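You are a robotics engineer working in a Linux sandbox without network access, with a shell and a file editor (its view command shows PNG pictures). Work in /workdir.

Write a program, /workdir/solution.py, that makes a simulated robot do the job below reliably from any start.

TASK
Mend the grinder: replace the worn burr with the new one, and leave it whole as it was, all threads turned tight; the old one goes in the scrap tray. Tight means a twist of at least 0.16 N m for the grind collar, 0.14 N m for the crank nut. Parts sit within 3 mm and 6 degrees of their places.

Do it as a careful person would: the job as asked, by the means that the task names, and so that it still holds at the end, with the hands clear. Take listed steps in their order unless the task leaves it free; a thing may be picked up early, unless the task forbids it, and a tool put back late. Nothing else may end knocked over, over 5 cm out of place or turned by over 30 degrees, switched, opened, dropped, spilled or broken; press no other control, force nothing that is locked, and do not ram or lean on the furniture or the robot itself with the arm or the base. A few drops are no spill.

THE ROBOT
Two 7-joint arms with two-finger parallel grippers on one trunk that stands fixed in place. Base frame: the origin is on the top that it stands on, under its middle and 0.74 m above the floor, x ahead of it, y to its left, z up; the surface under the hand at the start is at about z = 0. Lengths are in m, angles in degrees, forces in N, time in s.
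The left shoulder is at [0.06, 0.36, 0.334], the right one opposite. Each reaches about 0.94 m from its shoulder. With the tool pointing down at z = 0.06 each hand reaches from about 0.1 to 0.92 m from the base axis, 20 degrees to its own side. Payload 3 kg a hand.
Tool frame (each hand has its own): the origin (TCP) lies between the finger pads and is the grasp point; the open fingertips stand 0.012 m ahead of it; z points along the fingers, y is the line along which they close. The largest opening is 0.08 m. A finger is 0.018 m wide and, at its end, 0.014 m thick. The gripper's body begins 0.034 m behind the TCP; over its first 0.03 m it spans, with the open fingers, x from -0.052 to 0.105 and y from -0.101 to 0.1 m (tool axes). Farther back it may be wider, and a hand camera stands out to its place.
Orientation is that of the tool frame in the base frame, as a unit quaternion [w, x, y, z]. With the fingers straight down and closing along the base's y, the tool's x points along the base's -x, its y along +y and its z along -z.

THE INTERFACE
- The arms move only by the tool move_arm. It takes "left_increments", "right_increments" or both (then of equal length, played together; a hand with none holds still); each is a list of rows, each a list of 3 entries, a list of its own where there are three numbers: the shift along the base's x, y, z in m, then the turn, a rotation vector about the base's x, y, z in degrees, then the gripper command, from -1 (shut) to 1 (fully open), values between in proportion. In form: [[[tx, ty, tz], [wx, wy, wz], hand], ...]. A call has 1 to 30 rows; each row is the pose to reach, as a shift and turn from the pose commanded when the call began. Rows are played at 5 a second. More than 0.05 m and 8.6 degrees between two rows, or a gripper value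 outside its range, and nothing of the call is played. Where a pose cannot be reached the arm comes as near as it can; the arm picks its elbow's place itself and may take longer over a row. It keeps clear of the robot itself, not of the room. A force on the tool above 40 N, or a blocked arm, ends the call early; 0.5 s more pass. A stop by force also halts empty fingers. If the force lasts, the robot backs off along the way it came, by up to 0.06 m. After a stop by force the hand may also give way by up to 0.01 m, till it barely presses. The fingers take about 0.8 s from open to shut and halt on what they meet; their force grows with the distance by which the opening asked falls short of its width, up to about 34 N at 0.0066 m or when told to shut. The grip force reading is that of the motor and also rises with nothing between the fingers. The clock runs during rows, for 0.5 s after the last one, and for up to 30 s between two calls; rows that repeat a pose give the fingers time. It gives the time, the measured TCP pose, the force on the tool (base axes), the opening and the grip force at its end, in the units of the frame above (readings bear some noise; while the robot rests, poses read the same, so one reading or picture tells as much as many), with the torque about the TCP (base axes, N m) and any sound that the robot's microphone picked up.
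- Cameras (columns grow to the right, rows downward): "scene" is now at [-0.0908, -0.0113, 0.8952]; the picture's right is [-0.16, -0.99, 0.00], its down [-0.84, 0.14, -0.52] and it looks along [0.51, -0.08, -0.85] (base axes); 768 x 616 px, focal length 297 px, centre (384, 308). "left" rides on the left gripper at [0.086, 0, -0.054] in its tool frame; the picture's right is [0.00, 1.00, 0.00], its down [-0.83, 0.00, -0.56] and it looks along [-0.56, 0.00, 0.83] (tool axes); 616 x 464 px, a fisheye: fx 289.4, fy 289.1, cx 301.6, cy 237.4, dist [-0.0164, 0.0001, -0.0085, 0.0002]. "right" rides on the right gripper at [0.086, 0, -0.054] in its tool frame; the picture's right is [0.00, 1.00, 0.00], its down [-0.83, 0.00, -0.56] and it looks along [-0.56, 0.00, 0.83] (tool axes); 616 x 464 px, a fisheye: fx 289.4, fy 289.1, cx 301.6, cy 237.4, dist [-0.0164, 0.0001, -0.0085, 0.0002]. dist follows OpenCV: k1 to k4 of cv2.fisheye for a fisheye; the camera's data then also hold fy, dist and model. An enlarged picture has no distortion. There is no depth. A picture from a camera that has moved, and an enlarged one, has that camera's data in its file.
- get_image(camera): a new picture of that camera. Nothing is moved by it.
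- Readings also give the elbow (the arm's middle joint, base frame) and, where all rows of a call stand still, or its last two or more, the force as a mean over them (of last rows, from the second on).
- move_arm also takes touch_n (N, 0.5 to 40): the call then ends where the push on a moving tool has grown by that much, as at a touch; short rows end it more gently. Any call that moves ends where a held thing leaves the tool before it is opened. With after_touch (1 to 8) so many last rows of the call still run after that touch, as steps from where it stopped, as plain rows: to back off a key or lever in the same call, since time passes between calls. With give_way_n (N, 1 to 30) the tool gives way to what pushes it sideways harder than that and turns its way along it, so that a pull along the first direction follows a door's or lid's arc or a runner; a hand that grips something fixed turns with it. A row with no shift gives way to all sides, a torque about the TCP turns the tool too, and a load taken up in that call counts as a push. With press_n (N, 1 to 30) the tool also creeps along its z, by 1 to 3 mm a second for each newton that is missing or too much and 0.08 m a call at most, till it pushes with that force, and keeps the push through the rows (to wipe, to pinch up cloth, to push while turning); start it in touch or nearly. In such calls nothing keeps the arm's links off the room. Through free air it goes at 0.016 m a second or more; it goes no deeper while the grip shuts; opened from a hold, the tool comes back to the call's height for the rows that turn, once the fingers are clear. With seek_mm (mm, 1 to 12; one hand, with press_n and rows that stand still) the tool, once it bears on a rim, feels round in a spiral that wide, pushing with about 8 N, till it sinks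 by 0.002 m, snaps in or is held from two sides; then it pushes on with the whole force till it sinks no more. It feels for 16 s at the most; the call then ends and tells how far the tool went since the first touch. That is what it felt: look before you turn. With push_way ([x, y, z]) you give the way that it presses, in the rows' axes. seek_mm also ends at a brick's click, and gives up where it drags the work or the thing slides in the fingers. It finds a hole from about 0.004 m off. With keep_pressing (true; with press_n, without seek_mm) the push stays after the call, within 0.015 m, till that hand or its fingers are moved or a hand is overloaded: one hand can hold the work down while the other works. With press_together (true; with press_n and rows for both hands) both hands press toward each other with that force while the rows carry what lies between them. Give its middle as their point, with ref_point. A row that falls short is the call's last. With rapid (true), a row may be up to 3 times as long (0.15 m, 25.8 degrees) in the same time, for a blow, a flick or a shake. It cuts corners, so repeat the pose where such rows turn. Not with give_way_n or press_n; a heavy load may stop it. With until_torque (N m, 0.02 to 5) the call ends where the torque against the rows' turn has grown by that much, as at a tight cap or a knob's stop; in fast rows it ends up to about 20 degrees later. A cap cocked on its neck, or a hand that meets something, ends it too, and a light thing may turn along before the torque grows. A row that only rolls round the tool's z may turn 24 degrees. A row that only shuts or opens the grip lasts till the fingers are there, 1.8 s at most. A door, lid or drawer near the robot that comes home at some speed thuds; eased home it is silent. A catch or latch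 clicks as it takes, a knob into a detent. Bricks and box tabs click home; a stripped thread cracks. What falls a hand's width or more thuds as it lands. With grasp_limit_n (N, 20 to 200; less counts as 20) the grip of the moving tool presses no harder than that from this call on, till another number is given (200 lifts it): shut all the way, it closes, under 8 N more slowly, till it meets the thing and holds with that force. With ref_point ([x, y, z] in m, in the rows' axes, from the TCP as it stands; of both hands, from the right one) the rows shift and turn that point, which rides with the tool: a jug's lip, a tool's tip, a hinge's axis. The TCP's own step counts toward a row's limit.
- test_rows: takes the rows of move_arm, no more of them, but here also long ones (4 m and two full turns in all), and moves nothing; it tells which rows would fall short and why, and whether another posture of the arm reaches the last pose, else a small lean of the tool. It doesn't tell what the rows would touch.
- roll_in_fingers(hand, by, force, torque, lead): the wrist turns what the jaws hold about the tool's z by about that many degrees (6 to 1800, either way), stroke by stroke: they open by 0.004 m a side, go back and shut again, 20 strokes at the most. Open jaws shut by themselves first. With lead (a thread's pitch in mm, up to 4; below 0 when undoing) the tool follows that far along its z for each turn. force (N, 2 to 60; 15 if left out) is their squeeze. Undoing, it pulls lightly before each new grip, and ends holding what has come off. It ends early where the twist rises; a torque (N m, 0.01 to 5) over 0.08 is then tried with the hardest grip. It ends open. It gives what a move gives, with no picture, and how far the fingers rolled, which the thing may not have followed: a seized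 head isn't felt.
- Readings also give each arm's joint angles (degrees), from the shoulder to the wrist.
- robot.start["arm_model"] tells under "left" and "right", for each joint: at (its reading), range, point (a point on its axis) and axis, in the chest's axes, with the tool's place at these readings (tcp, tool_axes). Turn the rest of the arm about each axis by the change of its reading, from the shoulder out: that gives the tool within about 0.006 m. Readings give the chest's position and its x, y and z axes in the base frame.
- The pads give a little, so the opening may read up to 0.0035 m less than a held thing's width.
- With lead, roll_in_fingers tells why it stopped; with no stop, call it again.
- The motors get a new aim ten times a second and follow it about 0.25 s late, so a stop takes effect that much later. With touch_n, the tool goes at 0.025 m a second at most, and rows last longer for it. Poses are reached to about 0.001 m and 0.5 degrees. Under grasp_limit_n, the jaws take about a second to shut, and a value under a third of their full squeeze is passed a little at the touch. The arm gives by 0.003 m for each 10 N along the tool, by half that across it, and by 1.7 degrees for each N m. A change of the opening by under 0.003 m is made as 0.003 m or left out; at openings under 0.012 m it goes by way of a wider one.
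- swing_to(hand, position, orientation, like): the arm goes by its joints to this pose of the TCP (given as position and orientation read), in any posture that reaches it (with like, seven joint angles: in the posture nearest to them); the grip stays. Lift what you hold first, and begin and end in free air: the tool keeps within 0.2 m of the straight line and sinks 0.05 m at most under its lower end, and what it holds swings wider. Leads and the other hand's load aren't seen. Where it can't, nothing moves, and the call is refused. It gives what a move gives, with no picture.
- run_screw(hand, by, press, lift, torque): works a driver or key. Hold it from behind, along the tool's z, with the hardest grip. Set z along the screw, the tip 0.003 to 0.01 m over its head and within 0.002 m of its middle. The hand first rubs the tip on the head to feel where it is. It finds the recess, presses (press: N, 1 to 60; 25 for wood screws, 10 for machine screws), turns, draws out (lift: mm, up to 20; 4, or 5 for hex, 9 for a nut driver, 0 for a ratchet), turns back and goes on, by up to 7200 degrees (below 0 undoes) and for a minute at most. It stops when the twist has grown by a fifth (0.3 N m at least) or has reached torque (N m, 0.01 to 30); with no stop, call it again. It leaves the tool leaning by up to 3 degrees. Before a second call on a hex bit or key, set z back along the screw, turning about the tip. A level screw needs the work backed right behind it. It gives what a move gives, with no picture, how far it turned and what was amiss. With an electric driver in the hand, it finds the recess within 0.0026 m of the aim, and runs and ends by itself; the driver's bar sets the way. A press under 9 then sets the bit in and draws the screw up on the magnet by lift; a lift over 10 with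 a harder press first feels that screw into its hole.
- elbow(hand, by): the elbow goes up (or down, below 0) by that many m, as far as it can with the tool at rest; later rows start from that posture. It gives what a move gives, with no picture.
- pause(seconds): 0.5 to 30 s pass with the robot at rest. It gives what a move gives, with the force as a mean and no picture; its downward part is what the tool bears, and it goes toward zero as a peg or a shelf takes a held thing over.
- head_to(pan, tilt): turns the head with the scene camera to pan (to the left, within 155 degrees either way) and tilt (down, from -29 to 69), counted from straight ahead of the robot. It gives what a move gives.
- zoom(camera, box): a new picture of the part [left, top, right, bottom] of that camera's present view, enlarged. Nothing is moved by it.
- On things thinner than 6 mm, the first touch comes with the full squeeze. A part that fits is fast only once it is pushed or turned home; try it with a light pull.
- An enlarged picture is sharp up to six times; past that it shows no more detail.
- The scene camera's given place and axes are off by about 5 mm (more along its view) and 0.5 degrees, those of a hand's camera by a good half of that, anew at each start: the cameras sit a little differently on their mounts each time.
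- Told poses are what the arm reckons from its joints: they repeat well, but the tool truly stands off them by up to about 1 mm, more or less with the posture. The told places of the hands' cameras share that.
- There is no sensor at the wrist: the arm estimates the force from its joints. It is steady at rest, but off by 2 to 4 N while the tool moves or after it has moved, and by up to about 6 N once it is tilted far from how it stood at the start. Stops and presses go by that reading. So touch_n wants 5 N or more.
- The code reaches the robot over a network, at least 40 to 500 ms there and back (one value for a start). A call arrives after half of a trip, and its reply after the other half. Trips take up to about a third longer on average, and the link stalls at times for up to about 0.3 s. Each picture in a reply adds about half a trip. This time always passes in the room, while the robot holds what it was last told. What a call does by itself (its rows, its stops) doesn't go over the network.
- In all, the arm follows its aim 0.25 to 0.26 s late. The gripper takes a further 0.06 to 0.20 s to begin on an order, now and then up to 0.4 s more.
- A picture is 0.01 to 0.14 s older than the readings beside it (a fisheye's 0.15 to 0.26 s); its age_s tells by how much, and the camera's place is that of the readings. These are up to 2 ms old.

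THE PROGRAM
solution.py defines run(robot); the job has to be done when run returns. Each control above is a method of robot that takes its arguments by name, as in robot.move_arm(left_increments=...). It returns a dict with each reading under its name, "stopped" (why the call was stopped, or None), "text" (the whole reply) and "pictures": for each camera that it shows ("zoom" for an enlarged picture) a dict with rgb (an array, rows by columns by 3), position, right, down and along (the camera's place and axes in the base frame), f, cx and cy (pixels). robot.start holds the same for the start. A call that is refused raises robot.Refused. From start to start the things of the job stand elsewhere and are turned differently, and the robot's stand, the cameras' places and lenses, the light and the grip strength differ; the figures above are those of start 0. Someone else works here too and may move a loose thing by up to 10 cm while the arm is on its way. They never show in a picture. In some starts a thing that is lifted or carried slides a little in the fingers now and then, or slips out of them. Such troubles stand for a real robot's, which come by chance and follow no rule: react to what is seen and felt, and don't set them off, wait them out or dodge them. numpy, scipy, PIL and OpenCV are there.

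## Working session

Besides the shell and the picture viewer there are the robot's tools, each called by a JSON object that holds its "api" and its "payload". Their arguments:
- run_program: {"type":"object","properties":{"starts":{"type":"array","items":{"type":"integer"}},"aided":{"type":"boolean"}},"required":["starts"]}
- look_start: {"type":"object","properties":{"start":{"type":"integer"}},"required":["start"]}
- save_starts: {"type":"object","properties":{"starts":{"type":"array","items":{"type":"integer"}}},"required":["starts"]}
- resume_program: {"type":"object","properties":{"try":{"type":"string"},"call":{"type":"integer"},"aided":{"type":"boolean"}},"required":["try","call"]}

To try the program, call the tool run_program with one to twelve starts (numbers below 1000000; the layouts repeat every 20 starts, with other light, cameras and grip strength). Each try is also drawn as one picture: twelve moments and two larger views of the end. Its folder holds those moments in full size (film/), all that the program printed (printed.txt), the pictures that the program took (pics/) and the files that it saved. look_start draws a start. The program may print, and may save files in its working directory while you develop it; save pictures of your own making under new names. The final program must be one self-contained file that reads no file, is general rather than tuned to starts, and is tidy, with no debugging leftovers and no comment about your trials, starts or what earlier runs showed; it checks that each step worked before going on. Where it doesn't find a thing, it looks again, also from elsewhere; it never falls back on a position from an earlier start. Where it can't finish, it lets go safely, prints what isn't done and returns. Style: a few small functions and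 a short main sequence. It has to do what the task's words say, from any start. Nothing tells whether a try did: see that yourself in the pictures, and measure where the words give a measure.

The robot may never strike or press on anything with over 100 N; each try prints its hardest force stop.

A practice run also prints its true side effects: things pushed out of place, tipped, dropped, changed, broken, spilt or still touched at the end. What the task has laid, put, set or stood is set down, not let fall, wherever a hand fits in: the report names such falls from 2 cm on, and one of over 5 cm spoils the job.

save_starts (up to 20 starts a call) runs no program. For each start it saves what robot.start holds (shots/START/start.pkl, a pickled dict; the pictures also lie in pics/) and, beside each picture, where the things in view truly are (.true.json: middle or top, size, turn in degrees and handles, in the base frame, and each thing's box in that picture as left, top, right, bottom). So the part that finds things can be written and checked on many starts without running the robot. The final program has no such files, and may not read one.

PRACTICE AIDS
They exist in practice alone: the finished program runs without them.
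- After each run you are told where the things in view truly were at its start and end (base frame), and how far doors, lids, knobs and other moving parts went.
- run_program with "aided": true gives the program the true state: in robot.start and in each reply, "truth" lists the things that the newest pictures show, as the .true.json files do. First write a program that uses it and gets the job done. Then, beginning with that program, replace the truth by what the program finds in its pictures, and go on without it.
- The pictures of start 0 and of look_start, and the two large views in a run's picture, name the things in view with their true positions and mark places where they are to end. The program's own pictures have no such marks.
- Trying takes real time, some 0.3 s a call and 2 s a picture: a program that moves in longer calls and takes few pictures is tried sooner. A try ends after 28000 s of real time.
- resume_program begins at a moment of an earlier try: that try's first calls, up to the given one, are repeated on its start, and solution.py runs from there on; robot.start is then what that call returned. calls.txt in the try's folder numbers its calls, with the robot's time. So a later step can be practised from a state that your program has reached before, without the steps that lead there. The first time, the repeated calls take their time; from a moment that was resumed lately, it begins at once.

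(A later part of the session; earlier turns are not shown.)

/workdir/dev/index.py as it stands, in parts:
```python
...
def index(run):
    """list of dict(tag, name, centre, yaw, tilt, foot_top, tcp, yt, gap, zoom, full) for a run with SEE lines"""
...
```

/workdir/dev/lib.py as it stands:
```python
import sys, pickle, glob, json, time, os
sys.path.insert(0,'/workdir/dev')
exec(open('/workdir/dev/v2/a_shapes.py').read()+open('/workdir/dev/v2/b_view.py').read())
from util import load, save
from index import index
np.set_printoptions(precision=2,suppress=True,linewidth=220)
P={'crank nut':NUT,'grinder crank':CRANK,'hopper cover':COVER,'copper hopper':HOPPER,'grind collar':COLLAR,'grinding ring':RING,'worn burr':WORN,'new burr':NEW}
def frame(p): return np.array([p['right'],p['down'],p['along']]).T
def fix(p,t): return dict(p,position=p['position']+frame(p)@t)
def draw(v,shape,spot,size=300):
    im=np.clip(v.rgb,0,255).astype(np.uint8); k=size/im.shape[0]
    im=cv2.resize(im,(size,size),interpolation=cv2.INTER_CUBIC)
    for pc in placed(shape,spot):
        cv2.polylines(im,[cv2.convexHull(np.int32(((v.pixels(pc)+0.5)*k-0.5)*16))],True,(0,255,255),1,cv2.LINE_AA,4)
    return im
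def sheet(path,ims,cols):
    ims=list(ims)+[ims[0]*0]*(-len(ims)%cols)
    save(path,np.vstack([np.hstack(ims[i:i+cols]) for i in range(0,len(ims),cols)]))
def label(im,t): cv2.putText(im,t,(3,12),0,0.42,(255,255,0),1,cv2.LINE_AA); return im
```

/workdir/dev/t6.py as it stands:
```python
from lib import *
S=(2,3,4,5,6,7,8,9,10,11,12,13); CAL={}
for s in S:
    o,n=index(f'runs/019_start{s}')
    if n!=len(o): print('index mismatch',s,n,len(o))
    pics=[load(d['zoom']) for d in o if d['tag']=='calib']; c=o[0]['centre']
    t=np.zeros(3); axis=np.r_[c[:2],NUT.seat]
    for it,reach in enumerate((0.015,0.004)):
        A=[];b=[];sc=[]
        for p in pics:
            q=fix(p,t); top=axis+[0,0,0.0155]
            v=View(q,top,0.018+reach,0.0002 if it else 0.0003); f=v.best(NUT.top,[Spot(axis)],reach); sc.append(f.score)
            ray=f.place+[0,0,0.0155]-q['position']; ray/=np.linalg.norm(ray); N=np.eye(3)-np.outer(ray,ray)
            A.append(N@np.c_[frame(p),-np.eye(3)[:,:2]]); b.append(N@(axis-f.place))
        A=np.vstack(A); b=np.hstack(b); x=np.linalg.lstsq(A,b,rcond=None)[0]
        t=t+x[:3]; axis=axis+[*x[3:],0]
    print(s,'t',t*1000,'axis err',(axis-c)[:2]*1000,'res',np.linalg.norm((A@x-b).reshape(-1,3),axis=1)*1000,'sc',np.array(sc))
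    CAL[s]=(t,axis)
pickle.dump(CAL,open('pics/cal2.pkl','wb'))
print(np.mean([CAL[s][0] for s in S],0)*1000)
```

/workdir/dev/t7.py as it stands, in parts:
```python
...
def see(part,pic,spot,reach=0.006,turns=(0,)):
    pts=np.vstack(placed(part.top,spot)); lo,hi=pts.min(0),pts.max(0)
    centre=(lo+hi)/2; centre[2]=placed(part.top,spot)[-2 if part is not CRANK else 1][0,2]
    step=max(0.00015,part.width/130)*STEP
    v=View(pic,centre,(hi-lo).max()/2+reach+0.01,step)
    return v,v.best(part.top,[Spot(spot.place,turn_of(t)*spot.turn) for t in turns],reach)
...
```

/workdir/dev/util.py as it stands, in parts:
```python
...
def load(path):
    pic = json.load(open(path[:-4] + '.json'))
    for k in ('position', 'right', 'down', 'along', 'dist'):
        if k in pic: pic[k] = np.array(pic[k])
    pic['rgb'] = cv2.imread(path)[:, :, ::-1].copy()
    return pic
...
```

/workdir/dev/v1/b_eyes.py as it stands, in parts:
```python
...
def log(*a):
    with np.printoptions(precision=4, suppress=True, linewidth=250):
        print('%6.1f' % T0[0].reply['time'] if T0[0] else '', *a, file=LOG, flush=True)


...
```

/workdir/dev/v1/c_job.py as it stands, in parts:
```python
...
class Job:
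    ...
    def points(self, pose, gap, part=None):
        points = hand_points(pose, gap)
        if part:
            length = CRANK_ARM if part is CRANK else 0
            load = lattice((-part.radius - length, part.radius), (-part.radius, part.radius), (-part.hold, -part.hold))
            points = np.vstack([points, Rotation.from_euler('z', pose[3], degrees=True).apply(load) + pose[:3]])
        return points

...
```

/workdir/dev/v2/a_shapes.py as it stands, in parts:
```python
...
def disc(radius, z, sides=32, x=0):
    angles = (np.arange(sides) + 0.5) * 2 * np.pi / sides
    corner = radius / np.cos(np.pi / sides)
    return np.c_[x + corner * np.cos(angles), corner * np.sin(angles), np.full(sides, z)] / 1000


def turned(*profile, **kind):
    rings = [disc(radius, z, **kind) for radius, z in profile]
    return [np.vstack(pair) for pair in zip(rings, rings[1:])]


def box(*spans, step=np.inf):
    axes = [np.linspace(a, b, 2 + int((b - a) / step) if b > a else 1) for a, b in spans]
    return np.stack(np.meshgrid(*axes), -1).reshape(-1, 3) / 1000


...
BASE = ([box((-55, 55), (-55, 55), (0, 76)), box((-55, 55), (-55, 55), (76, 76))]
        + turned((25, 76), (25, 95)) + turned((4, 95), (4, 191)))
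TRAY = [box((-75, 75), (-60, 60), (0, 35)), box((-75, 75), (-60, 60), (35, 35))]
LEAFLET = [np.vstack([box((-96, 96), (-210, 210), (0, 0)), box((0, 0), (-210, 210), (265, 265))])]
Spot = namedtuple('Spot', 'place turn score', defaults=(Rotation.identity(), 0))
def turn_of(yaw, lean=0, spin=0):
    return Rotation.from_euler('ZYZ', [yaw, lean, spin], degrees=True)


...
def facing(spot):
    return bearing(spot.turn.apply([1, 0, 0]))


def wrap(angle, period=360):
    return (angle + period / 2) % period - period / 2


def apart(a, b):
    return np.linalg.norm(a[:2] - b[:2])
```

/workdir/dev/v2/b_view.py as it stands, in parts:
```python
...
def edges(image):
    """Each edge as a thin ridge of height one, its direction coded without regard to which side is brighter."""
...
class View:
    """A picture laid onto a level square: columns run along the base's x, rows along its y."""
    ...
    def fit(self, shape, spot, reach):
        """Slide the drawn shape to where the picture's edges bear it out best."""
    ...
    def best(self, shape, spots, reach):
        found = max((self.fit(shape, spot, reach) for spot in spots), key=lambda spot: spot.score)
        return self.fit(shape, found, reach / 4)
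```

```bash
cd /workdir; cat > dev/t8.py <<'E'
from t7 import *
CAL=pickle.load(open('pics/cal2.pkl','rb'))
for s in (4,6,9,10):
    t,axis=CAL[s]; o,n=index(f'runs/019_start{s}'); line=''
    for d in o:
        tag=d['tag']
        if tag not in('gripped','lifted','carried','over post','inserted') or 'centre' not in d: continue
        part=P[d['name']]; pic=fix(load(d['zoom']),t); yaw=d['yt'][0]
        place=d['tcp']-[0,0,part.hold]
        v,f=see(part,pic,Spot(place,turn_of(d['yaw'])))
        e=turn_of(-yaw).apply(f.place-place)[:2]*1000
        if tag=='gripped': print(line); line='%d %-13s'%(s,part.name)
        line+=' | %s %5.1f %5.1f (%.2f) dz%4.1f'%(tag[:2],*e,f.score,(d['ft'][0]-place[2])*1000)
    print(line)
E
python3 dev/t8.py
```

```text
4 crank nut     | gr   1.6  -1.8 (0.66) dz 0.6 | li   4.1   0.8 (0.60) dz 0.3 | ca  -1.2   1.3 (0.45) dz 0.0
4 crank         | gr  -1.9   1.2 (0.23) dz-5.9 | li  -1.8   1.0 (0.26) dz-5.3 | ca  -0.7   2.1 (0.30) dz-5.8
4 hopper cover  | gr  -1.6   0.9 (0.61) dz-0.5 | li  -1.5   1.0 (0.68) dz-0.6 | ca  -2.2   0.9 (0.77) dz-0.2
4 hopper        | gr  -1.5   1.8 (0.76) dz 0.1 | li  -1.0   1.3 (0.70) dz 0.6 | ca  -2.2   0.8 (0.77) dz 0.5
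4 grind collar  | gr  -2.4  -0.5 (0.27) dz 0.3 | li  -0.8   1.6 (0.52) dz-0.4 | ca  -2.6   1.4 (0.64) dz 0.1
4 grinding ring | gr  -1.0   1.7 (0.52) dz 0.3 | li  -1.2   1.0 (0.49) dz 0.6 | ca   0.2   2.1 (0.69) dz 0.6
4 worn burr     | gr  -1.2   1.1 (0.29) dz 0.3 | li  -2.1   1.0 (0.36) dz 0.0 | ca  -2.3   0.7 (0.35) dz-0.1
4 new burr      | gr  -1.1   0.6 (0.48) dz 0.1 | li  -1.0   1.0 (0.42) dz-0.2 | ov  -1.6   1.0 (0.45) dz-0.3 | in  -1.4   0.7 (0.45) dz 0.1
4 grinding ring | gr   0.3   1.7 (0.61) dz-0.6 | li   0.4   2.1 (0.71) dz 0.9 | ov  -0.4   1.1 (0.49) dz 0.4 | in  -0.8   1.5 (0.44) dz-0.1
4 grind collar  | gr  -1.6   1.8 (0.60) dz 0.0 | li  -1.1   1.4 (0.65) dz 0.0 | ov   0.1   1.6 (0.53) dz-0.3 | in   0.1   2.3 (0.25) dz 0.0
4 hopper        | gr  -0.5   1.1 (0.73) dz-0.3 | li  -0.1   1.0 (0.66) dz-1.3 | ov  -0.6   1.0 (0.69) dz 0.1 | in  -0.7   1.2 (0.72) dz-0.4
4 hopper cover  | gr  -0.8   1.1 (0.83) dz 0.4 | li  -0.9   1.0 (0.80) dz 0.0 | ov  -0.9   1.0 (0.62) dz 0.5 | in  -0.9   1.2 (0.54) dz 0.3
4 crank         | gr   1.4   1.6 (0.24) dz-2.6 | li   1.1   1.8 (0.29) dz-2.8 | ov  -0.6   1.0 (0.25) dz-2.3 | in  -0.4   1.0 (0.25) dz-1.5
4 crank nut     | gr   1.3   1.2 (0.58) dz 0.4 | li   1.8   0.9 (0.59) dz 1.1 | ov   4.6   0.9 (0.60) dz 0.8 | in   3.7   0.7 (0.58) dz 0.4

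6 crank nut     | gr   0.6   2.0 (0.48) dz 0.3 | li  -0.9  -1.6 (0.43) dz 0.4 | ca   2.9  -1.0 (0.45) dz 0.7
6 crank         | gr   0.7  -1.0 (0.21) dz-7.1 | li   0.5  -0.9 (0.24) dz-6.5 | ca  -0.2   1.0 (0.23) dz-6.4
6 hopper cover  | gr   2.2  -1.3 (0.64) dz 0.2 | li   1.9  -1.0 (0.68) dz 0.1 | ca   1.5   1.5 (0.72) dz-0.4
6 hopper        | gr   2.2  -0.4 (0.66) dz 0.5 | li   2.7  -1.0 (0.59) dz 0.8 | ca   1.7  -0.9 (0.66) dz 0.4
6 grind collar  | gr   1.3   0.8 (0.31) dz 0.3 | li  -2.0  -2.5 (0.39) dz-1.5 | ca   0.4  -1.5 (0.36) dz-2.5
6 grinding ring | gr   2.3  -1.0 (0.45) dz 0.4 | li   2.4  -1.0 (0.39) dz 0.2 | ca   1.0  -2.0 (0.47) dz 0.0
6 worn burr     | gr   0.1  -0.8 (0.22) dz 0.1 | li  -0.2  -1.0 (0.32) dz-0.1 | ca  -1.0  -0.4 (0.32) dz-0.5
6 new burr      | gr   1.6  -0.7 (0.45) dz-0.2 | li   1.7  -1.3 (0.46) dz-0.1 | ov   1.0  -1.1 (0.39) dz-0.3 | in   1.5  -1.3 (0.41) dz-0.0
6 grinding ring | gr   0.6  -1.0 (0.46) dz 0.1 | li   0.8  -1.5 (0.44) dz 0.1 | ov   1.8  -0.6 (0.40) dz-0.2 | in   2.3  -1.3 (0.42) dz 0.3
6 grind collar  | gr   0.2  -2.0 (0.51) dz 0.3 | li   0.3  -2.2 (0.55) dz 0.3 | ov  -0.7  -2.1 (0.48) dz 0.2 | in  -1.1  -2.2 (0.24) dz 0.0
6 hopper        | gr   3.2  -0.8 (0.59) dz 0.2 | li   3.8  -0.7 (0.69) dz 0.0 | ov   3.4  -1.3 (0.55) dz 0.0 | in   3.4  -1.0 (0.62) dz-0.2
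6 hopper cover  | gr   1.7   1.0 (0.71) dz 0.2 | li   1.9   1.1 (0.72) dz 0.5 | ov   1.8  -0.9 (0.69) dz-0.1 | in   2.2  -1.0 (0.62) dz 0.3
6 crank         | gr   1.7   1.0 (0.24) dz-3.1 | li   1.2   1.1 (0.27) dz-2.7 | ov   1.5  -1.5 (0.21) dz-3.1 | in   1.3  -0.8 (0.20) dz-0.7
6 crank nut     | gr   2.9  -0.7 (0.46) dz-0.1 | li   2.6  -0.7 (0.44) dz 0.0 | ov  -1.6  -1.1 (0.48) dz-1.0 | in   0.2  -1.1 (0.45) dz 0.4

9 crank nut     | gr   1.1  -1.2 (0.65) dz-0.2 | li   1.5   1.4 (0.43) dz-0.3 | ca  -1.0   0.0 (0.48) dz 0.2
9 crank         | gr  -2.4   0.8 (0.28) dz-5.8 | li  -2.3   0.8 (0.29) dz-6.6 | ca  -2.2   0.8 (0.31) dz-5.7
9 hopper cover  | gr  -1.8   0.3 (0.59) dz 0.6 | li  -1.6   0.4 (0.63) dz 1.1 | ca  -1.7   1.1 (0.87) dz 1.4
9 hopper        | gr  -1.5   0.7 (0.78) dz 0.2 | li  -1.8   0.6 (0.69) dz-0.3 | ca  -1.0   1.1 (0.79) dz 0.3
9 grind collar  | gr  -1.5  -0.8 (0.27) dz-0.8 | li  -1.8   1.6 (0.44) dz-1.7 | ca  -2.5   0.7 (0.57) dz-1.9
9 grinding ring | gr  -1.4   0.8 (0.51) dz 0.1 | li  -1.4   0.6 (0.45) dz 0.1 | ca  -1.9   0.8 (0.57) dz-0.2
9 worn burr     | gr  -2.1   0.4 (0.23) dz-0.0 | li  -2.4   0.3 (0.32) dz-0.5 | ca  -4.2   0.2 (0.26) dz-1.1
9 new burr      | gr  -1.5   0.9 (0.48) dz-0.2 | li  -1.5   0.8 (0.51) dz 0.1 | ov  -1.6   0.1 (0.48) dz 0.0 | in  -1.6   0.0 (0.43) dz-0.3
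9 grinding ring | gr  -0.8   0.8 (0.66) dz 0.0 | li  -0.5   0.8 (0.64) dz 0.4 | ov  -0.6   0.9 (0.50) dz 0.5 | in  -1.1   0.5 (0.47) dz 0.2
9 grind collar  | gr  -2.1   0.0 (0.54) dz-0.1 | li  -1.5   0.2 (0.60) dz 0.6 | ov  -0.2   0.4 (0.46) dz-0.2 | in  -0.9   2.1 (0.15) dz-0.2
9 hopper        | gr  -0.9   1.1 (0.73) dz 0.2 | li  -0.6   1.2 (0.80) dz-0.2 | ov  -1.0   0.9 (0.72) dz-0.2 | in  -0.9   0.9 (0.74) dz-0.1
9 hopper cover  | gr  -0.9   0.6 (0.87) dz 0.0 | li  -1.0   0.2 (0.87) dz 0.3 | ov  -0.3  -0.0 (0.68) dz-0.1 | in  -1.3   0.6 (0.60) dz 0.1
9 crank         | gr  -1.3   0.3 (0.24) dz-3.1 | li  -1.7   0.5 (0.26) dz-3.8 | ov  -0.8   0.8 (0.24) dz-3.5 | in  -1.0   0.5 (0.24) dz-1.8

10 crank nut     | gr   1.8  -2.4 (0.48) dz 0.3 | li   2.7   1.9 (0.53) dz 0.1 | ca   0.1   0.0 (0.55) dz 0.8
10 crank         | gr  -2.4   0.1 (0.22) dz-7.2 | li  -2.2   0.1 (0.25) dz-6.5 | ca  -2.2  -1.3 (0.26) dz-6.0
10 hopper cover  | gr  -1.9  -0.0 (0.62) dz-0.4 | li  -1.8   0.3 (0.70) dz 0.2 | ca  -2.1   1.0 (0.74) dz-0.6
10 hopper        | gr  -2.2   0.4 (0.71) dz-0.1 | li  -1.9   0.3 (0.65) dz 0.4 | ca  -2.1   1.2 (0.71) dz 0.1
10 grind collar  | gr  -1.6  -1.8 (0.25) dz 0.3 | li  -2.0   1.7 (0.46) dz-0.2 | ca  -2.9   0.0 (0.59) dz-0.1
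10 grinding ring | gr  -1.3  -0.0 (0.45) dz 0.3 | li  -1.1  -0.3 (0.42) dz 0.4 | ca  -1.1   1.2 (0.55) dz 0.1
10 worn burr     | gr  -3.5   0.3 (0.21) dz 0.1 | li  -4.0  -0.1 (0.22) dz 0.1 | ca  -3.6  -0.8 (0.26) dz 0.1
10 new burr      | gr  -0.5  -1.8 (0.38) dz 0.1 | li  -0.7  -1.6 (0.38) dz-0.2 | ov  -1.5   0.1 (0.38) dz-0.3 | in  -1.4  -0.1 (0.38) dz 0.1
10 grinding ring | gr  -1.9  -0.5 (0.45) dz-0.2 | li  -1.7   0.3 (0.43) dz 0.3 | ov  -2.0   0.2 (0.42) dz-0.3 | in  -1.5  -0.4 (0.40) dz 0.3
10 grind collar  | gr  -2.5   0.1 (0.57) dz 0.0 | li  -2.2  -0.1 (0.62) dz 0.1 | ov  -2.0   2.3 (0.49) dz-0.4 | in  -1.7   2.1 (0.20) dz 0.0
10 hopper        | gr  -1.3   0.9 (0.55) dz-0.5 | li  -1.3   0.4 (0.54) dz-0.1 | ov  -1.0   0.3 (0.55) dz-0.9 | in  -1.5   0.4 (0.62) dz-0.7
10 hopper cover  | gr  -2.4   0.5 (0.67) dz-0.5 | li  -1.8   0.7 (0.74) dz-0.8 | ov  -2.2  -0.3 (0.70) dz-0.2 | in  -2.3  -0.3 (0.60) dz-0.2
10 crank         | gr  -2.4  -1.3 (0.19) dz-2.8 | li  -1.9  -1.2 (0.25) dz-2.3 | ov  -2.4  -0.3 (0.24) dz-2.8 | in  -2.7  -0.3 (0.22) dz-1.7
10 crank nut     | gr  -2.5  -0.4 (0.43) dz 0.1 | li  -3.3  -0.2 (0.38) dz-0.6 | ov   1.1   1.5 (0.44) dz-0.4 | in   3.0   1.7 (0.53) dz 1.1
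```

```bash
cd /workdir; cat > dev/t9.py <<'E'
from lib import *
for s in (6,10):
    o,n=index(f'runs/019_start{s}')
    for d in o[:40:3]:
        p=load(d['zoom']); q=load(d['full']); A=frame(p)
        print(s,d['tag'],d['yt'],A.T@(p['position']-d['tcp'])*1000,(q['position']-p['position'])*1000)
E
python3 dev/t9.py; sed -n 1,14p runs/019_start6/calls.txt | cut -c1-250
```

```text
6 calib [20. 45.] [  1.65 -39.53 -93.98] [0.1 0.1 0. ]
6 calib [200.   0.] [ -1.06 -42.31 -93.98] [0. 0. 0.]
6 mounted [-20.   0.] [  1.89 -40.93 -93.29] [0. 0. 0.]
6 carried [92.35  0.  ] [ -0.68 -39.1  -92.09] [0.1 0.1 0. ]
6 gripped [90. 45.] [ -0.72 -38.56 -93.45] [0. 0. 0.]
6 parked [42.27 45.  ] [  0.89 -38.88 -94.01] [0.1 0.  0.1]
6 lifted [90. 45.] [ -0.79 -38.93 -93.62] [0. 0. 0.]
6 mounted [90. 45.] [ -0.35 -38.74 -93.73] [0.  0.2 0. ]
6 carried [95.13 45.  ] [ -0.89 -39.24 -93.62] [-0.1  0.4  0.3]
6 gripped [30. 45.] [  1.18 -39.02 -93.5 ] [0. 0. 0.]
6 parked [125.  45.] [ -2.   -39.88 -93.67] [-0.1  0.1 -0.1]
6 lifted [90. 45.] [ -0.67 -38.51 -93.44] [ 0.1 -0.1  0.1]
6 mounted [90.  0.] [ -0.45 -39.01 -92.11] [ 0.1 -0.1  0. ]
6 carried [70.  0.] [ -0.43 -39.83 -92.27] [-0.2  0.9  0.3]
10 calib [20. 45.] [ -1.98 -41.92 -93.49] [ 0.   0.  -0.1]
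10 calib [200.   0.] [  2.16 -40.2  -92.93] [ 0.   0.  -0.1]
10 mounted [-20.   0.] [ -1.58 -40.61 -92.84] [0.  0.1 0.1]
10 carried [77.47  0.  ] [  0.04 -42.54 -94.71] [ 0.  -0.1 -0.1]
10 gripped [90. 45.] [  0.12 -42.69 -92.81] [0.1 0.  0. ]
10 parked [47.73 45.  ] [ -1.38 -42.41 -93.17] [ 0.1  0.1 -0.1]
10 lifted [90. 45.] [  0.47 -42.72 -92.95] [ 0.1  0.  -0.1]
10 mounted [90. 45.] [ -0.19 -42.27 -92.72] [0.  0.  0.1]
10 carried [108.5  45. ] [  1.08 -42.72 -92.84] [ 0.1  0.  -0.1]
10 gripped [30. 45.] [ -1.57 -41.84 -92.86] [0. 0. 0.]
10 parked [81.8 45. ] [ -0.26 -42.68 -92.58] [-0.1 -0.1  0.1]
10 lifted [90. 45.] [ -0.   -42.26 -92.85] [ 0.  -0.1  0.2]
10 mounted [90.  0.] [  0.63 -42.71 -94.22] [0.2 0.  0. ]
10 carried [70.  0.] [ -0.78 -42.75 -94.39] [-0.1  0.  -0.1]
1 2.6 s move_arm
2 3.7 s head_to
3 3.8 s get_image
4 3.8 s zoom
5 4.1 s get_image
6 4.2 s zoom
7 4.3 s get_image
8 4.4 s zoom
9 6.6 s move_arm
10 8.2 s move_arm
11 8.2 s get_image
12 8.3 s zoom
13 10.7 s move_arm
14 10.8 s get_image
```

```bash
cd /workdir
cat >> dev/lib.py <<'E'
MOUNT=np.array([0,-0.0411,-0.093])
def loadz(d):
    p=load(d['zoom']); q=load(d['full'])
    p['position']=d['tcp']+(p['position']-q['position'])+frame(p)@MOUNT
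    return p
E
sed -i "s/load(d\['zoom'\])/loadz(d)/" dev/t6.py dev/t7.py dev/t8.py; cd /workdir; python3 dev/t6.py; python3 dev/t8.py | grep -v "^[69] " | cut -c1-160
```

```text
2 t [ 0.66 -0.73  2.59] axis err [ 0.16 -0.2 ] res [0.32 0.54 0.06 0.41 0.09 0.18] sc [0.63 0.63 0.6  0.55 0.56 0.71]
3 t [-0.58  1.1  -0.99] axis err [0.36 0.25] res [0.37 0.41 0.35 0.47 0.32 0.09] sc [0.45 0.58 0.55 0.44 0.47 0.58]
4 t [1.61 2.44 0.83] axis err [ 0.09 -0.05] res [0.57 0.32 0.05 0.67 0.62 0.16] sc [0.47 0.63 0.59 0.61 0.45 0.72]
5 t [-3.95  0.44 -3.42] axis err [0.02 0.03] res [0.64 0.18 0.16 0.22 0.37 0.27] sc [0.54 0.55 0.55 0.5  0.49 0.58]
6 t [ 1.57 -1.38 -1.37] axis err [ 0.32 -0.02] res [0.53 0.16 0.04 0.23 0.57 0.48] sc [0.61 0.74 0.58 0.55 0.44 0.74]
7 t [-1.02  1.58  1.4 ] axis err [-0.49  0.53] res [0.48 0.04 0.2  0.22 0.44 0.27] sc [0.51 0.59 0.61 0.54 0.54 0.63]
8 t [2.45 1.74 0.7 ] axis err [0.22 0.32] res [0.49 0.3  0.38 0.09 0.16 0.39] sc [0.53 0.56 0.54 0.57 0.56 0.5 ]
9 t [-1.92  2.28 -0.18] axis err [0.11 0.1 ] res [0.4  0.17 0.29 0.21 0.21 0.22] sc [0.58 0.63 0.56 0.48 0.55 0.62]
10 t [-1.76  1.64 -0.52] axis err [ 0.02 -0.23] res [0.39 0.07 0.28 0.16 0.21 0.32] sc [0.56 0.57 0.57 0.54 0.5  0.53]
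11 t [-2.17  0.9  -2.36] axis err [0.32 0.28] res [0.27 0.4  0.14 0.32 0.05 0.26] sc [0.53 0.56 0.57 0.5  0.59 0.72]
12 t [  2.58   1.64 -10.04] axis err [-0.17  0.03] res [0.41 0.37 0.09 0.38 0.35 0.26] sc [0.59 0.63 0.56 0.53 0.55 0.52]
13 t [ 0.55 -0.04  4.47] axis err [ 0.95 -0.39] res [0.34 0.32 0.23 0.17 0.11 0.18] sc [0.55 0.6  0.58 0.56 0.54 0.59]
[-0.17  0.97 -0.74]

4 crank nut     | gr   2.4   0.1 (0.61) dz 0.6 | li   2.4   0.1 (0.62) dz 0.3 | ca   1.7   0.2 (0.58) dz 0.0
4 crank         | gr  -0.3   0.2 (0.26) dz-5.9 | li  -0.3   0.2 (0.27) dz-5.3 | ca  -0.3   0.2 (0.30) dz-5.8
4 hopper cover  | gr   0.0   0.0 (0.56) dz-0.5 | li  -0.1  -0.1 (0.66) dz-0.6 | ca  -0.1  -0.0 (0.83) dz-0.2
4 hopper        | gr  -0.0   0.3 (0.69) dz 0.1 | li  -0.0   0.3 (0.65) dz 0.6 | ca   0.2   0.5 (0.68) dz 0.5
4 grind collar  | gr  -0.7   0.2 (0.27) dz 0.3 | li  -1.1   0.2 (0.52) dz-0.4 | ca  -0.9   0.2 (0.65) dz 0.1
4 grinding ring | gr   0.4   0.2 (0.54) dz 0.3 | li   0.3  -0.1 (0.54) dz 0.6 | ca   0.5   0.2 (0.73) dz 0.6
4 worn burr     | gr   1.0   0.2 (0.27) dz 0.3 | li   1.0   0.4 (0.33) dz 0.0 | ca   1.6   0.3 (0.43) dz-0.1
4 new burr      | gr   0.8   0.2 (0.51) dz 0.1 | li   0.7   0.3 (0.45) dz-0.2 | ov   0.7   0.2 (0.49) dz-0.3 | in   0.7   0.2 (0.47) dz 0.1
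4 grinding ring | gr   0.3   0.2 (0.72) dz-0.6 | li   0.3   0.3 (0.67) dz 0.9 | ov   0.4  -0.2 (0.50) dz 0.4 | in   0.4   0.2 (0.48) dz-0.1
4 grind collar  | gr  -0.3   0.3 (0.59) dz 0.0 | li  -0.1   0.3 (0.64) dz 0.0 | ov  -0.2   0.4 (0.51) dz-0.3 | in  -0.3   0.5 (0.22) dz 0.0
4 hopper        | gr   0.9   0.1 (0.72) dz-0.3 | li   0.9   0.2 (0.75) dz-1.3 | ov   0.9   0.1 (0.68) dz 0.1 | in   0.9   0.1 (0.70) dz-0.4
4 hopper cover  | gr   0.9   0.2 (0.79) dz 0.4 | li   0.6  -0.0 (0.79) dz 0.0 | ov   0.6  -0.3 (0.56) dz 0.5 | in   0.3   0.0 (0.52) dz 0.3
4 crank         | gr   1.1   0.1 (0.24) dz-2.6 | li   1.1   0.1 (0.30) dz-2.8 | ov   1.3   0.1 (0.26) dz-2.3 | in   1.2   0.0 (0.26) dz-1.5
4 crank nut     | gr   3.0   0.1 (0.58) dz 0.4 | li   2.6   0.1 (0.58) dz 1.1 | ov   3.0   0.2 (0.58) dz 0.8 | in   2.5   0.2 (0.61) dz 0.4



10 crank nut     | gr   1.0   0.1 (0.44) dz 0.3 | li   1.8   0.3 (0.54) dz 0.1 | ca   2.2   0.2 (0.51) dz 0.8
10 crank         | gr  -0.5   0.3 (0.21) dz-7.2 | li  -0.5   0.1 (0.23) dz-6.5 | ca  -0.3   0.1 (0.25) dz-6.0
10 hopper cover  | gr   0.1   0.0 (0.62) dz-0.4 | li   0.1   0.1 (0.70) dz 0.2 | ca   0.0   0.0 (0.73) dz-0.6
10 hopper        | gr  -0.1   0.1 (0.71) dz-0.1 | li  -0.0   0.1 (0.63) dz 0.4 | ca  -0.2   0.4 (0.70) dz 0.1
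10 grind collar  | gr  -0.5  -0.0 (0.25) dz 0.3 | li  -1.1   0.1 (0.46) dz-0.2 | ca  -1.1   0.3 (0.57) dz-0.1
10 grinding ring | gr   0.4   0.1 (0.46) dz 0.3 | li   0.5   0.0 (0.40) dz 0.4 | ca   0.4   0.2 (0.53) dz 0.1
10 worn burr     | gr  -1.3   0.1 (0.23) dz 0.1 | li  -1.6   0.1 (0.25) dz 0.1 | ca  -1.0   0.1 (0.30) dz 0.1
10 new burr      | gr   0.5   0.3 (0.36) dz 0.1 | li   0.3   0.3 (0.38) dz-0.2 | ov   0.5   0.1 (0.38) dz-0.3 | in   0.4   0.1 (0.37) dz 0.1
10 grinding ring | gr   0.3  -0.5 (0.45) dz-0.2 | li   0.3  -0.0 (0.42) dz 0.3 | ov   0.3   0.0 (0.41) dz-0.3 | in   0.4  -0.1 (0.40) dz 0.3
10 grind collar  | gr  -0.4   0.0 (0.56) dz 0.0 | li  -0.6   0.0 (0.58) dz 0.1 | ov  -0.8   0.2 (0.48) dz-0.4 | in  -0.6   0.5 (0.20) dz 0.0
10 hopper        | gr   0.6   0.3 (0.57) dz-0.5 | li   0.6   0.3 (0.54) dz-0.1 | ov   0.6   0.1 (0.55) dz-0.9 | in   0.6   0.3 (0.58) dz-0.7
10 hopper cover  | gr  -0.3   0.1 (0.71) dz-0.5 | li  -0.1  -0.1 (0.75) dz-0.8 | ov  -0.1   0.4 (0.69) dz-0.2 | in  -0.1  -0.1 (0.61) dz-0.2
10 crank         | gr  -0.8  -0.0 (0.19) dz-2.8 | li  -0.8   0.1 (0.24) dz-2.3 | ov  -0.7  -0.0 (0.23) dz-2.8 | in  -0.8  -0.0 (0.21) dz-1.7
10 crank nut     | gr  -0.0   0.1 (0.43) dz 0.1 | li  -0.1   0.1 (0.40) dz-0.6 | ov   0.0   0.0 (0.45) dz-0.4 | in   0.6  -0.1 (0.43) dz 1.1
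```

{"api": "save_starts", "payload": {"starts": [1020,1021,1022,1023,1024,1025,1026,1027,1028,1029,1030,1031,1032,1033,1034,1035,1036,1037,1038,1039]}}

```text
shots/1020: start.pkl, pics/000_scene.true.json, pics/000_right.true.json, pics/000_left.true.json
shots/1021: start.pkl, pics/000_scene.true.json, pics/000_right.true.json, pics/000_left.true.json
shots/1022: start.pkl, pics/000_scene.true.json, pics/000_right.true.json, pics/000_left.true.json
shots/1023: start.pkl, pics/000_scene.true.json, pics/000_right.true.json, pics/000_left.true.json
shots/1024: start.pkl, pics/000_scene.true.json, pics/000_right.true.json, pics/000_left.true.json
shots/1025: start.pkl, pics/000_scene.true.json, pics/000_right.true.json, pics/000_left.true.json
shots/1026: start.pkl, pics/000_scene.true.json, pics/000_right.true.json, pics/000_left.true.json
shots/1027: start.pkl, pics/000_scene.true.json, pics/000_right.true.json, pics/000_left.true.json
shots/1028: start.pkl, pics/000_scene.true.json, pics/000_right.true.json, pics/000_left.true.json
shots/1029: start.pkl, pics/000_scene.true.json, pics/000_right.true.json, pics/000_left.true.json
shots/1030: start.pkl, pics/000_scene.true.json, pics/000_right.true.json, pics/000_left.true.json
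shots/1031: start.pkl, pics/000_scene.true.json, pics/000_right.true.json, pics/000_left.true.json
shots/1032: start.pkl, pics/000_scene.true.json, pics/000_right.true.json, pics/000_left.true.json
shots/1033: start.pkl, pics/000_scene.true.json, pics/000_right.true.json, pics/000_left.true.json
shots/1034: start.pkl, pics/000_scene.true.json, pics/000_right.true.json, pics/000_left.true.json
shots/1035: start.pkl, pics/000_scene.true.json, pics/000_right.true.json, pics/000_left.true.json
shots/1036: start.pkl, pics/000_scene.true.json, pics/000_right.true.json, pics/000_left.true.json
shots/1037: start.pkl, pics/000_scene.true.json, pics/000_right.true.json, pics/000_left.true.json
shots/1038: start.pkl, pics/000_scene.true.json, pics/000_right.true.json, pics/000_left.true.json
shots/1039: start.pkl, pics/000_scene.true.json, pics/000_right.true.json, pics/000_left.true.json
```

```bash
cd /workdir; cat > dev/t10.py <<'E'
from lib import *
def anywhere(view, shape, yaws):
    places = box((150, 650), (-450, 350), (0, 0), step=130)
    ranked = sorted((view.fit(shape, Spot(p, turn_of(y)), 0.07) for p in places for y in yaws), key=lambda s:-s.score)
    f = view.best(shape, [Spot(s.place, turn_of(d) * s.turn) for s in ranked[:3] for d in range(-6,7,2)], 0.03)
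    other=[s.score for s in ranked if apart(s.place,f.place)>0.08][0]
    return f, ranked[0].score, other
MILL = BASE[:2] + turned((29,84),(29,163)) + [disc(29,163)] + turned((12,164),(12,197)) + [disc(12,197)]
ims=[]
for s in map(int,sys.argv[1:]):
    p=load(f'shots/{s}/pics/000_scene.png'); T={x['name']:x for x in json.load(open(f'shots/{s}/pics/000_scene.true.json'))['things']}
    t0=time.time()
    v=View(p,np.array([0.55,-0.15,0]),0.7,0.004); line='%4d'%s
    for name,shape,yaws,key,off,per in (('crank nut',MILL,range(0,90,15),'centre',0,90),('mill scrap',TRAY,range(0,180,12),'top',0,180),('leaflet',LEAFLET,range(-42,43,6),'centre',90,180)):
        f,first,other=anywhere(v,shape,yaws)
        line+=' | %s %.2f (%.2f vs %.2f) e%5.0f%5.0f yaw%4.0f'%(name[:4],f.score,first,other,*(f.place[:2]-T[name][key][:2])*1000,wrap(facing(f)-T[name]['yaw']-off,per))
    g=np.log((v.rgb[...,1]+5)/(v.rgb[...,0]+5)); rows=(v.points[:,0,1]>-0.05)&(v.points[:,0,1]<0.4)
    prof=np.median(g[rows],0); x=v.points[0,:,0]; drop=prof[:-4]-prof[4:]; ok=(x[2:-2]>0.5)&(x[2:-2]<1.1)
    print(line,'| wall %.3f drop %.2f'%(x[2:-2][ok][drop[ok].argmax()]-T['crank nut']['centre'][0],drop[ok].max()),'%.1fs'%(time.time()-t0),flush=True)
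E
python3 dev/t10.py 0 1 2 3 4 5 6 7 8 9 > /tmp/a.txt & python3 dev/t10.py 10 11 12 13 14 15 16 17 18 19 > /tmp/b.txt; wait; cat /tmp/a.txt /tmp/b.txt
```

```text
   0 | cran 0.50 (0.47 vs 0.27) e   -2   -2 yaw  -2 | mill 0.65 (0.54 vs 0.39) e   -2   -2 yaw   0 | leaf 0.47 (0.48 vs 0.25) e    1   -7 yaw  -1 | wall 0.416 drop 0.11 2.5s
   1 | cran 0.50 (0.46 vs 0.27) e   -2   -6 yaw  -2 | mill 0.66 (0.65 vs 0.39) e   -2   -8 yaw   0 | leaf 0.40 (0.55 vs 0.29) e    0  -10 yaw   0 | wall 0.412 drop 0.11 2.5s
   2 | cran 0.50 (0.44 vs 0.26) e    6   -7 yaw   0 | mill 0.65 (0.55 vs 0.43) e    7   -9 yaw   2 | leaf 0.50 (0.39 vs 0.32) e   14  -10 yaw   0 | wall 0.428 drop 0.12 2.5s
   3 | cran 0.50 (0.45 vs 0.26) e   -2   -4 yaw   0 | mill 0.64 (0.62 vs 0.35) e   -3   -7 yaw  -1 | leaf 0.39 (0.42 vs 0.31) e    3   -7 yaw   1 | wall 0.418 drop 0.10 2.6s
   4 | cran 0.49 (0.40 vs 0.31) e    6    3 yaw   0 | mill 0.73 (0.64 vs 0.49) e    4    4 yaw   0 | leaf 0.49 (0.43 vs 0.31) e   11    4 yaw   0 | wall 0.428 drop 0.12 2.6s
   5 | cran 0.43 (0.41 vs 0.26) e    8   -2 yaw  -2 | mill 0.62 (0.56 vs 0.39) e    7   -5 yaw   0 | leaf 0.41 (0.31 vs 0.28) e   15   -4 yaw   0 | wall 0.424 drop 0.11 2.6s
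   6 | cran 0.47 (0.42 vs 0.36) e   11    3 yaw   0 | mill 0.74 (0.72 vs 0.38) e   12    5 yaw   0 | leaf 0.48 (0.35 vs 0.31) e   18    0 yaw  -1 | wall 0.438 drop 0.12 2.6s
   7 | cran 0.46 (0.41 vs 0.30) e    1    3 yaw  -2 | mill 0.61 (0.57 vs 0.49) e   -4   -1 yaw   0 | leaf 0.32 (0.29 vs 0.27) e    7    4 yaw   2 | wall 0.414 drop 0.11 2.6s
   8 | cran 0.48 (0.48 vs 0.26) e   -1  -10 yaw   0 | mill 0.61 (0.53 vs 0.43) e   -1  -15 yaw   0 | leaf 0.31 (0.32 vs 0.32) e -508   10 yaw  -3 | wall 0.414 drop 0.11 2.5s
   9 | cran 0.52 (0.37 vs 0.28) e    6    0 yaw   0 | mill 0.64 (0.61 vs 0.44) e    6   -3 yaw   0 | leaf 0.39 (0.42 vs 0.30) e   13   -1 yaw   0 | wall 0.428 drop 0.11 2.5s
  10 | cran 0.49 (0.41 vs 0.28) e  -12    4 yaw   0 | mill 0.64 (0.58 vs 0.35) e  -16    5 yaw   0 | leaf 0.32 (0.32 vs 0.32) e   -6    6 yaw   0 | wall 0.400 drop 0.13 2.5s
  11 | cran 0.50 (0.44 vs 0.28) e   -6    3 yaw   2 | mill 0.67 (0.64 vs 0.39) e   -8    1 yaw   0 | leaf 0.38 (0.36 vs 0.26) e   50   -4 yaw   0 | wall 0.412 drop 0.11 2.5s
  12 | cran 0.50 (0.42 vs 0.29) e    3   16 yaw   0 | mill 0.59 (0.56 vs 0.37) e    2   16 yaw   0 | leaf 0.38 (0.40 vs 0.27) e   58    6 yaw  -1 | wall 0.422 drop 0.11 2.5s
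  13 | cran 0.46 (0.44 vs 0.28) e   12   -2 yaw  -2 | mill 0.70 (0.57 vs 0.38) e   14   -2 yaw   0 | leaf 0.41 (0.45 vs 0.30) e   23   -3 yaw   0 | wall 0.438 drop 0.12 2.6s
  14 | cran 0.51 (0.43 vs 0.30) e   15   -2 yaw   0 | mill 0.71 (0.73 vs 0.45) e   19    1 yaw  -1 | leaf 0.35 (0.35 vs 0.33) e   20   -9 yaw   1 | wall 0.446 drop 0.12 2.6s
  15 | cran 0.45 (0.46 vs 0.39) e    4   13 yaw   0 | mill 0.81 (0.78 vs 0.39) e    3   10 yaw   1 | leaf 0.36 (0.39 vs 0.37) e   13  438 yaw   4 | wall 0.424 drop 0.12 2.6s
  16 | cran 0.54 (0.53 vs 0.37) e   -6   -7 yaw  -2 | mill 0.84 (0.77 vs 0.37) e   -6   -8 yaw  -1 | leaf 0.37 (0.30 vs 0.30) e   -3  -10 yaw  -1 | wall 0.412 drop 0.11 2.6s
  17 | cran 0.47 (0.48 vs 0.23) e   10   -6 yaw   0 | mill 0.67 (0.64 vs 0.40) e    9   -5 yaw   1 | leaf 0.39 (0.48 vs 0.28) e   17  -14 yaw   1 | wall 0.434 drop 0.11 2.5s
  18 | cran 0.51 (0.43 vs 0.35) e    5    5 yaw   0 | mill 0.71 (0.78 vs 0.36) e    4    3 yaw  -1 | leaf 0.28 (0.29 vs 0.29) e  -29  -44 yaw  30 | wall 0.422 drop 0.13 2.5s
  19 | cran 0.51 (0.50 vs 0.27) e    2    8 yaw   0 | mill 0.72 (0.66 vs 0.37) e    2    8 yaw   0 | leaf 0.33 (0.27 vs 0.24) e    5    7 yaw   1 | wall 0.422 drop 0.11 2.5s
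```

```bash
cd /workdir; cat > dev/t10.py <<'E'
from lib import *
def anywhere(view, shape, yaws):
    places = box((200, 650), (-450, 350), (0, 0), step=130)
    ranked = sorted((view.fit(shape, Spot(p, turn_of(y)), 0.07) for p in places for y in yaws), key=lambda s:-s.score)
    f = view.best(shape, [Spot(s.place, turn_of(d) * s.turn) for s in ranked[:5] for d in range(-6,7,2)], 0.03)
    other=[s.score for s in ranked if apart(s.place,f.place)>0.15][0]
    return f, ranked[0].score, other
MILL = BASE[:2] + turned((29,84),(29,163)) + [disc(29,163)] + turned((12,164),(12,197)) + [disc(12,197)]
ims=[]
for s in map(int,sys.argv[2:]):
    p=load(f'shots/{s}/pics/000_scene.png'); T={x['name']:x for x in json.load(open(f'shots/{s}/pics/000_scene.true.json'))['things']}
    v=View(p,np.array([0.55,-0.15,0]),0.7,0.004); line='%4d'%s
    L=np.log(cv2.GaussianBlur(v.rgb,(0,0),1)+5); g=L[...,1]-(L[...,0]+L[...,2])/2; g=L[...,1]-L[...,0]
    rows=(v.points[:,0,1]>-0.05)&(v.points[:,0,1]<0.4)
    prof=np.median(g[rows],0); x=v.points[0,:,0]; drop=prof[:-4]-prof[4:]; ok=(x[2:-2]>0.5)&(x[2:-2]<1.1)
    wall=x[2:-2][ok][drop[ok].argmax()]
    table=np.median(prof[(x>0.15)&(x<wall)])
    mask=np.uint8(g>table-0.09)
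    mask=cv2.morphologyEx(mask,cv2.MORPH_OPEN,np.ones((5,5)))
    v.edges=edges(cv2.GaussianBlur(mask*200,(0,0),1))*((v.points[...,:1]<wall-0.02)&(v.points[...,:1]>0.2)).astype(np.float32)
    f,first,other=anywhere(v,LEAFLET,range(-44,45,4))
    line+=' | %.2f (%.2f vs %.2f) e%5.0f%5.0f yaw%4.0f'%(f.score,first,other,*(f.place[:2]-T['leaflet']['centre'][:2])*1000,wrap(facing(f)-T['leaflet']['yaw']-90,180))
    print(line,'table %.2f wall %.2f'%(table,np.median(prof[(x>wall+0.02)&(x<wall+0.1)])),flush=True)
    v.rgb=v.rgb*(0.5+0.5*mask[...,None]); v.rgb[mask==0,2]+=80
    ims.append(label(np.ascontiguousarray(draw(v,LEAFLET,f,200).transpose(1,0,2)[::-1,::-1]),str(s)))
sheet(sys.argv[1],ims,10)
E
python3 dev/t10.py /tmp/a.png $(seq 0 19) > /tmp/a.txt & python3 dev/t10.py /tmp/b.png $(seq 1020 1039) > /tmp/b.txt; wait; paste /tmp/a.txt /tmp/b.txt; python3 -c "
import cv2,numpy as np
cv2.imwrite('pics/m1.png',np.vstack([cv2.imread('/tmp/a.png'),cv2.imread('/tmp/b.png')]))"
```

```text
   0 | 0.53 (0.53 vs 0.30) e   -0   -2 yaw   1 table 0.16 wall -0.02	1020 | 0.53 (0.51 vs 0.33) e   11  -10 yaw  -1 table 0.21 wall 0.04
   1 | 0.44 (0.50 vs 0.31) e   -3   -6 yaw   0 table 0.11 wall -0.05	1021 | 0.43 (0.49 vs 0.33) e   -7    6 yaw   0 table 0.09 wall -0.07
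   2 | 0.47 (0.41 vs 0.32) e   13   -8 yaw   0 table 0.06 wall -0.10	1022 | 0.46 (0.45 vs 0.33) e   -4   -2 yaw   0 table 0.15 wall -0.01
   3 | 0.45 (0.46 vs 0.31) e    0   -7 yaw   1 table 0.14 wall -0.04	1023 | 0.44 (0.45 vs 0.32) e    1   -4 yaw   1 table 0.20 wall 0.01
   4 | 0.53 (0.53 vs 0.36) e    9    6 yaw   0 table 0.15 wall -0.01	1024 | 0.50 (0.52 vs 0.36) e   -1   -4 yaw   0 table 0.06 wall -0.09
   5 | 0.45 (0.42 vs 0.37) e   12   -1 yaw   0 table 0.06 wall -0.11	1025 | 0.44 (0.42 vs 0.35) e    4    4 yaw   0 table 0.12 wall -0.04
   6 | 0.52 (0.51 vs 0.29) e   16    4 yaw   1 table 0.05 wall -0.12	1026 | 0.45 (0.51 vs 0.28) e   -2    2 yaw   1 table 0.09 wall -0.07
   7 | 0.41 (0.41 vs 0.32) e    5    4 yaw   2 table 0.12 wall -0.05	1027 | 0.44 (0.49 vs 0.33) e   -7  -15 yaw   0 table 0.09 wall -0.06
   8 | 0.42 (0.40 vs 0.27) e   -0  -10 yaw   1 table 0.10 wall -0.08	1028 | 0.39 (0.45 vs 0.27) e   -1   14 yaw   1 table 0.14 wall -0.03
   9 | 0.48 (0.49 vs 0.30) e   12   -1 yaw   0 table 0.10 wall -0.06	1029 | 0.48 (0.52 vs 0.32) e   16    1 yaw   2 table 0.14 wall -0.01
  10 | 0.40 (0.39 vs 0.29) e   -8    8 yaw   0 table 0.06 wall -0.10	1030 | 0.41 (0.40 vs 0.28) e    4    9 yaw   0 table 0.11 wall -0.05
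  11 | 0.43 (0.43 vs 0.30) e   -1    2 yaw   0 table 0.12 wall -0.03	1031 | 0.41 (0.42 vs 0.33) e   -6    5 yaw   0 table 0.06 wall -0.10
  12 | 0.44 (0.49 vs 0.33) e    8   23 yaw   1 table 0.16 wall -0.01	1032 | 0.49 (0.49 vs 0.33) e    8    1 yaw   1 table 0.13 wall -0.04
  13 | 0.44 (0.49 vs 0.30) e   18   -1 yaw   2 table 0.10 wall -0.06	1033 | 0.44 (0.49 vs 0.30) e   -2   -8 yaw   0 table 0.11 wall -0.05
  14 | 0.46 (0.42 vs 0.31) e   19  -11 yaw  -1 table 0.15 wall -0.02	1034 | 0.45 (0.39 vs 0.31) e    6    5 yaw   1 table 0.19 wall 0.01
  15 | 0.40 (0.42 vs 0.42) e    9   14 yaw   0 table 0.10 wall -0.06	1035 | 0.40 (0.44 vs 0.44) e    3    2 yaw   0 table 0.10 wall -0.06
  16 | 0.42 (0.40 vs 0.32) e   -3  -11 yaw  -1 table 0.09 wall -0.08	1036 | 0.41 (0.36 vs 0.28) e    1    1 yaw  -1 table 0.02 wall -0.13
  17 | 0.44 (0.45 vs 0.32) e   15  -14 yaw   1 table 0.16 wall -0.01	1037 | 0.41 (0.38 vs 0.28) e    2    1 yaw  -1 table 0.08 wall -0.10
  18 | 0.39 (0.37 vs 0.29) e    7    4 yaw   0 table 0.10 wall -0.06	1038 | 0.41 (0.38 vs 0.30) e    2    7 yaw   0 table 0.10 wall -0.06
  19 | 0.39 (0.39 vs 0.30) e    6    7 yaw   1 table 0.10 wall -0.07	1039 | 0.41 (0.41 vs 0.30) e    8    5 yaw  -1 table 0.10 wall -0.06
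```

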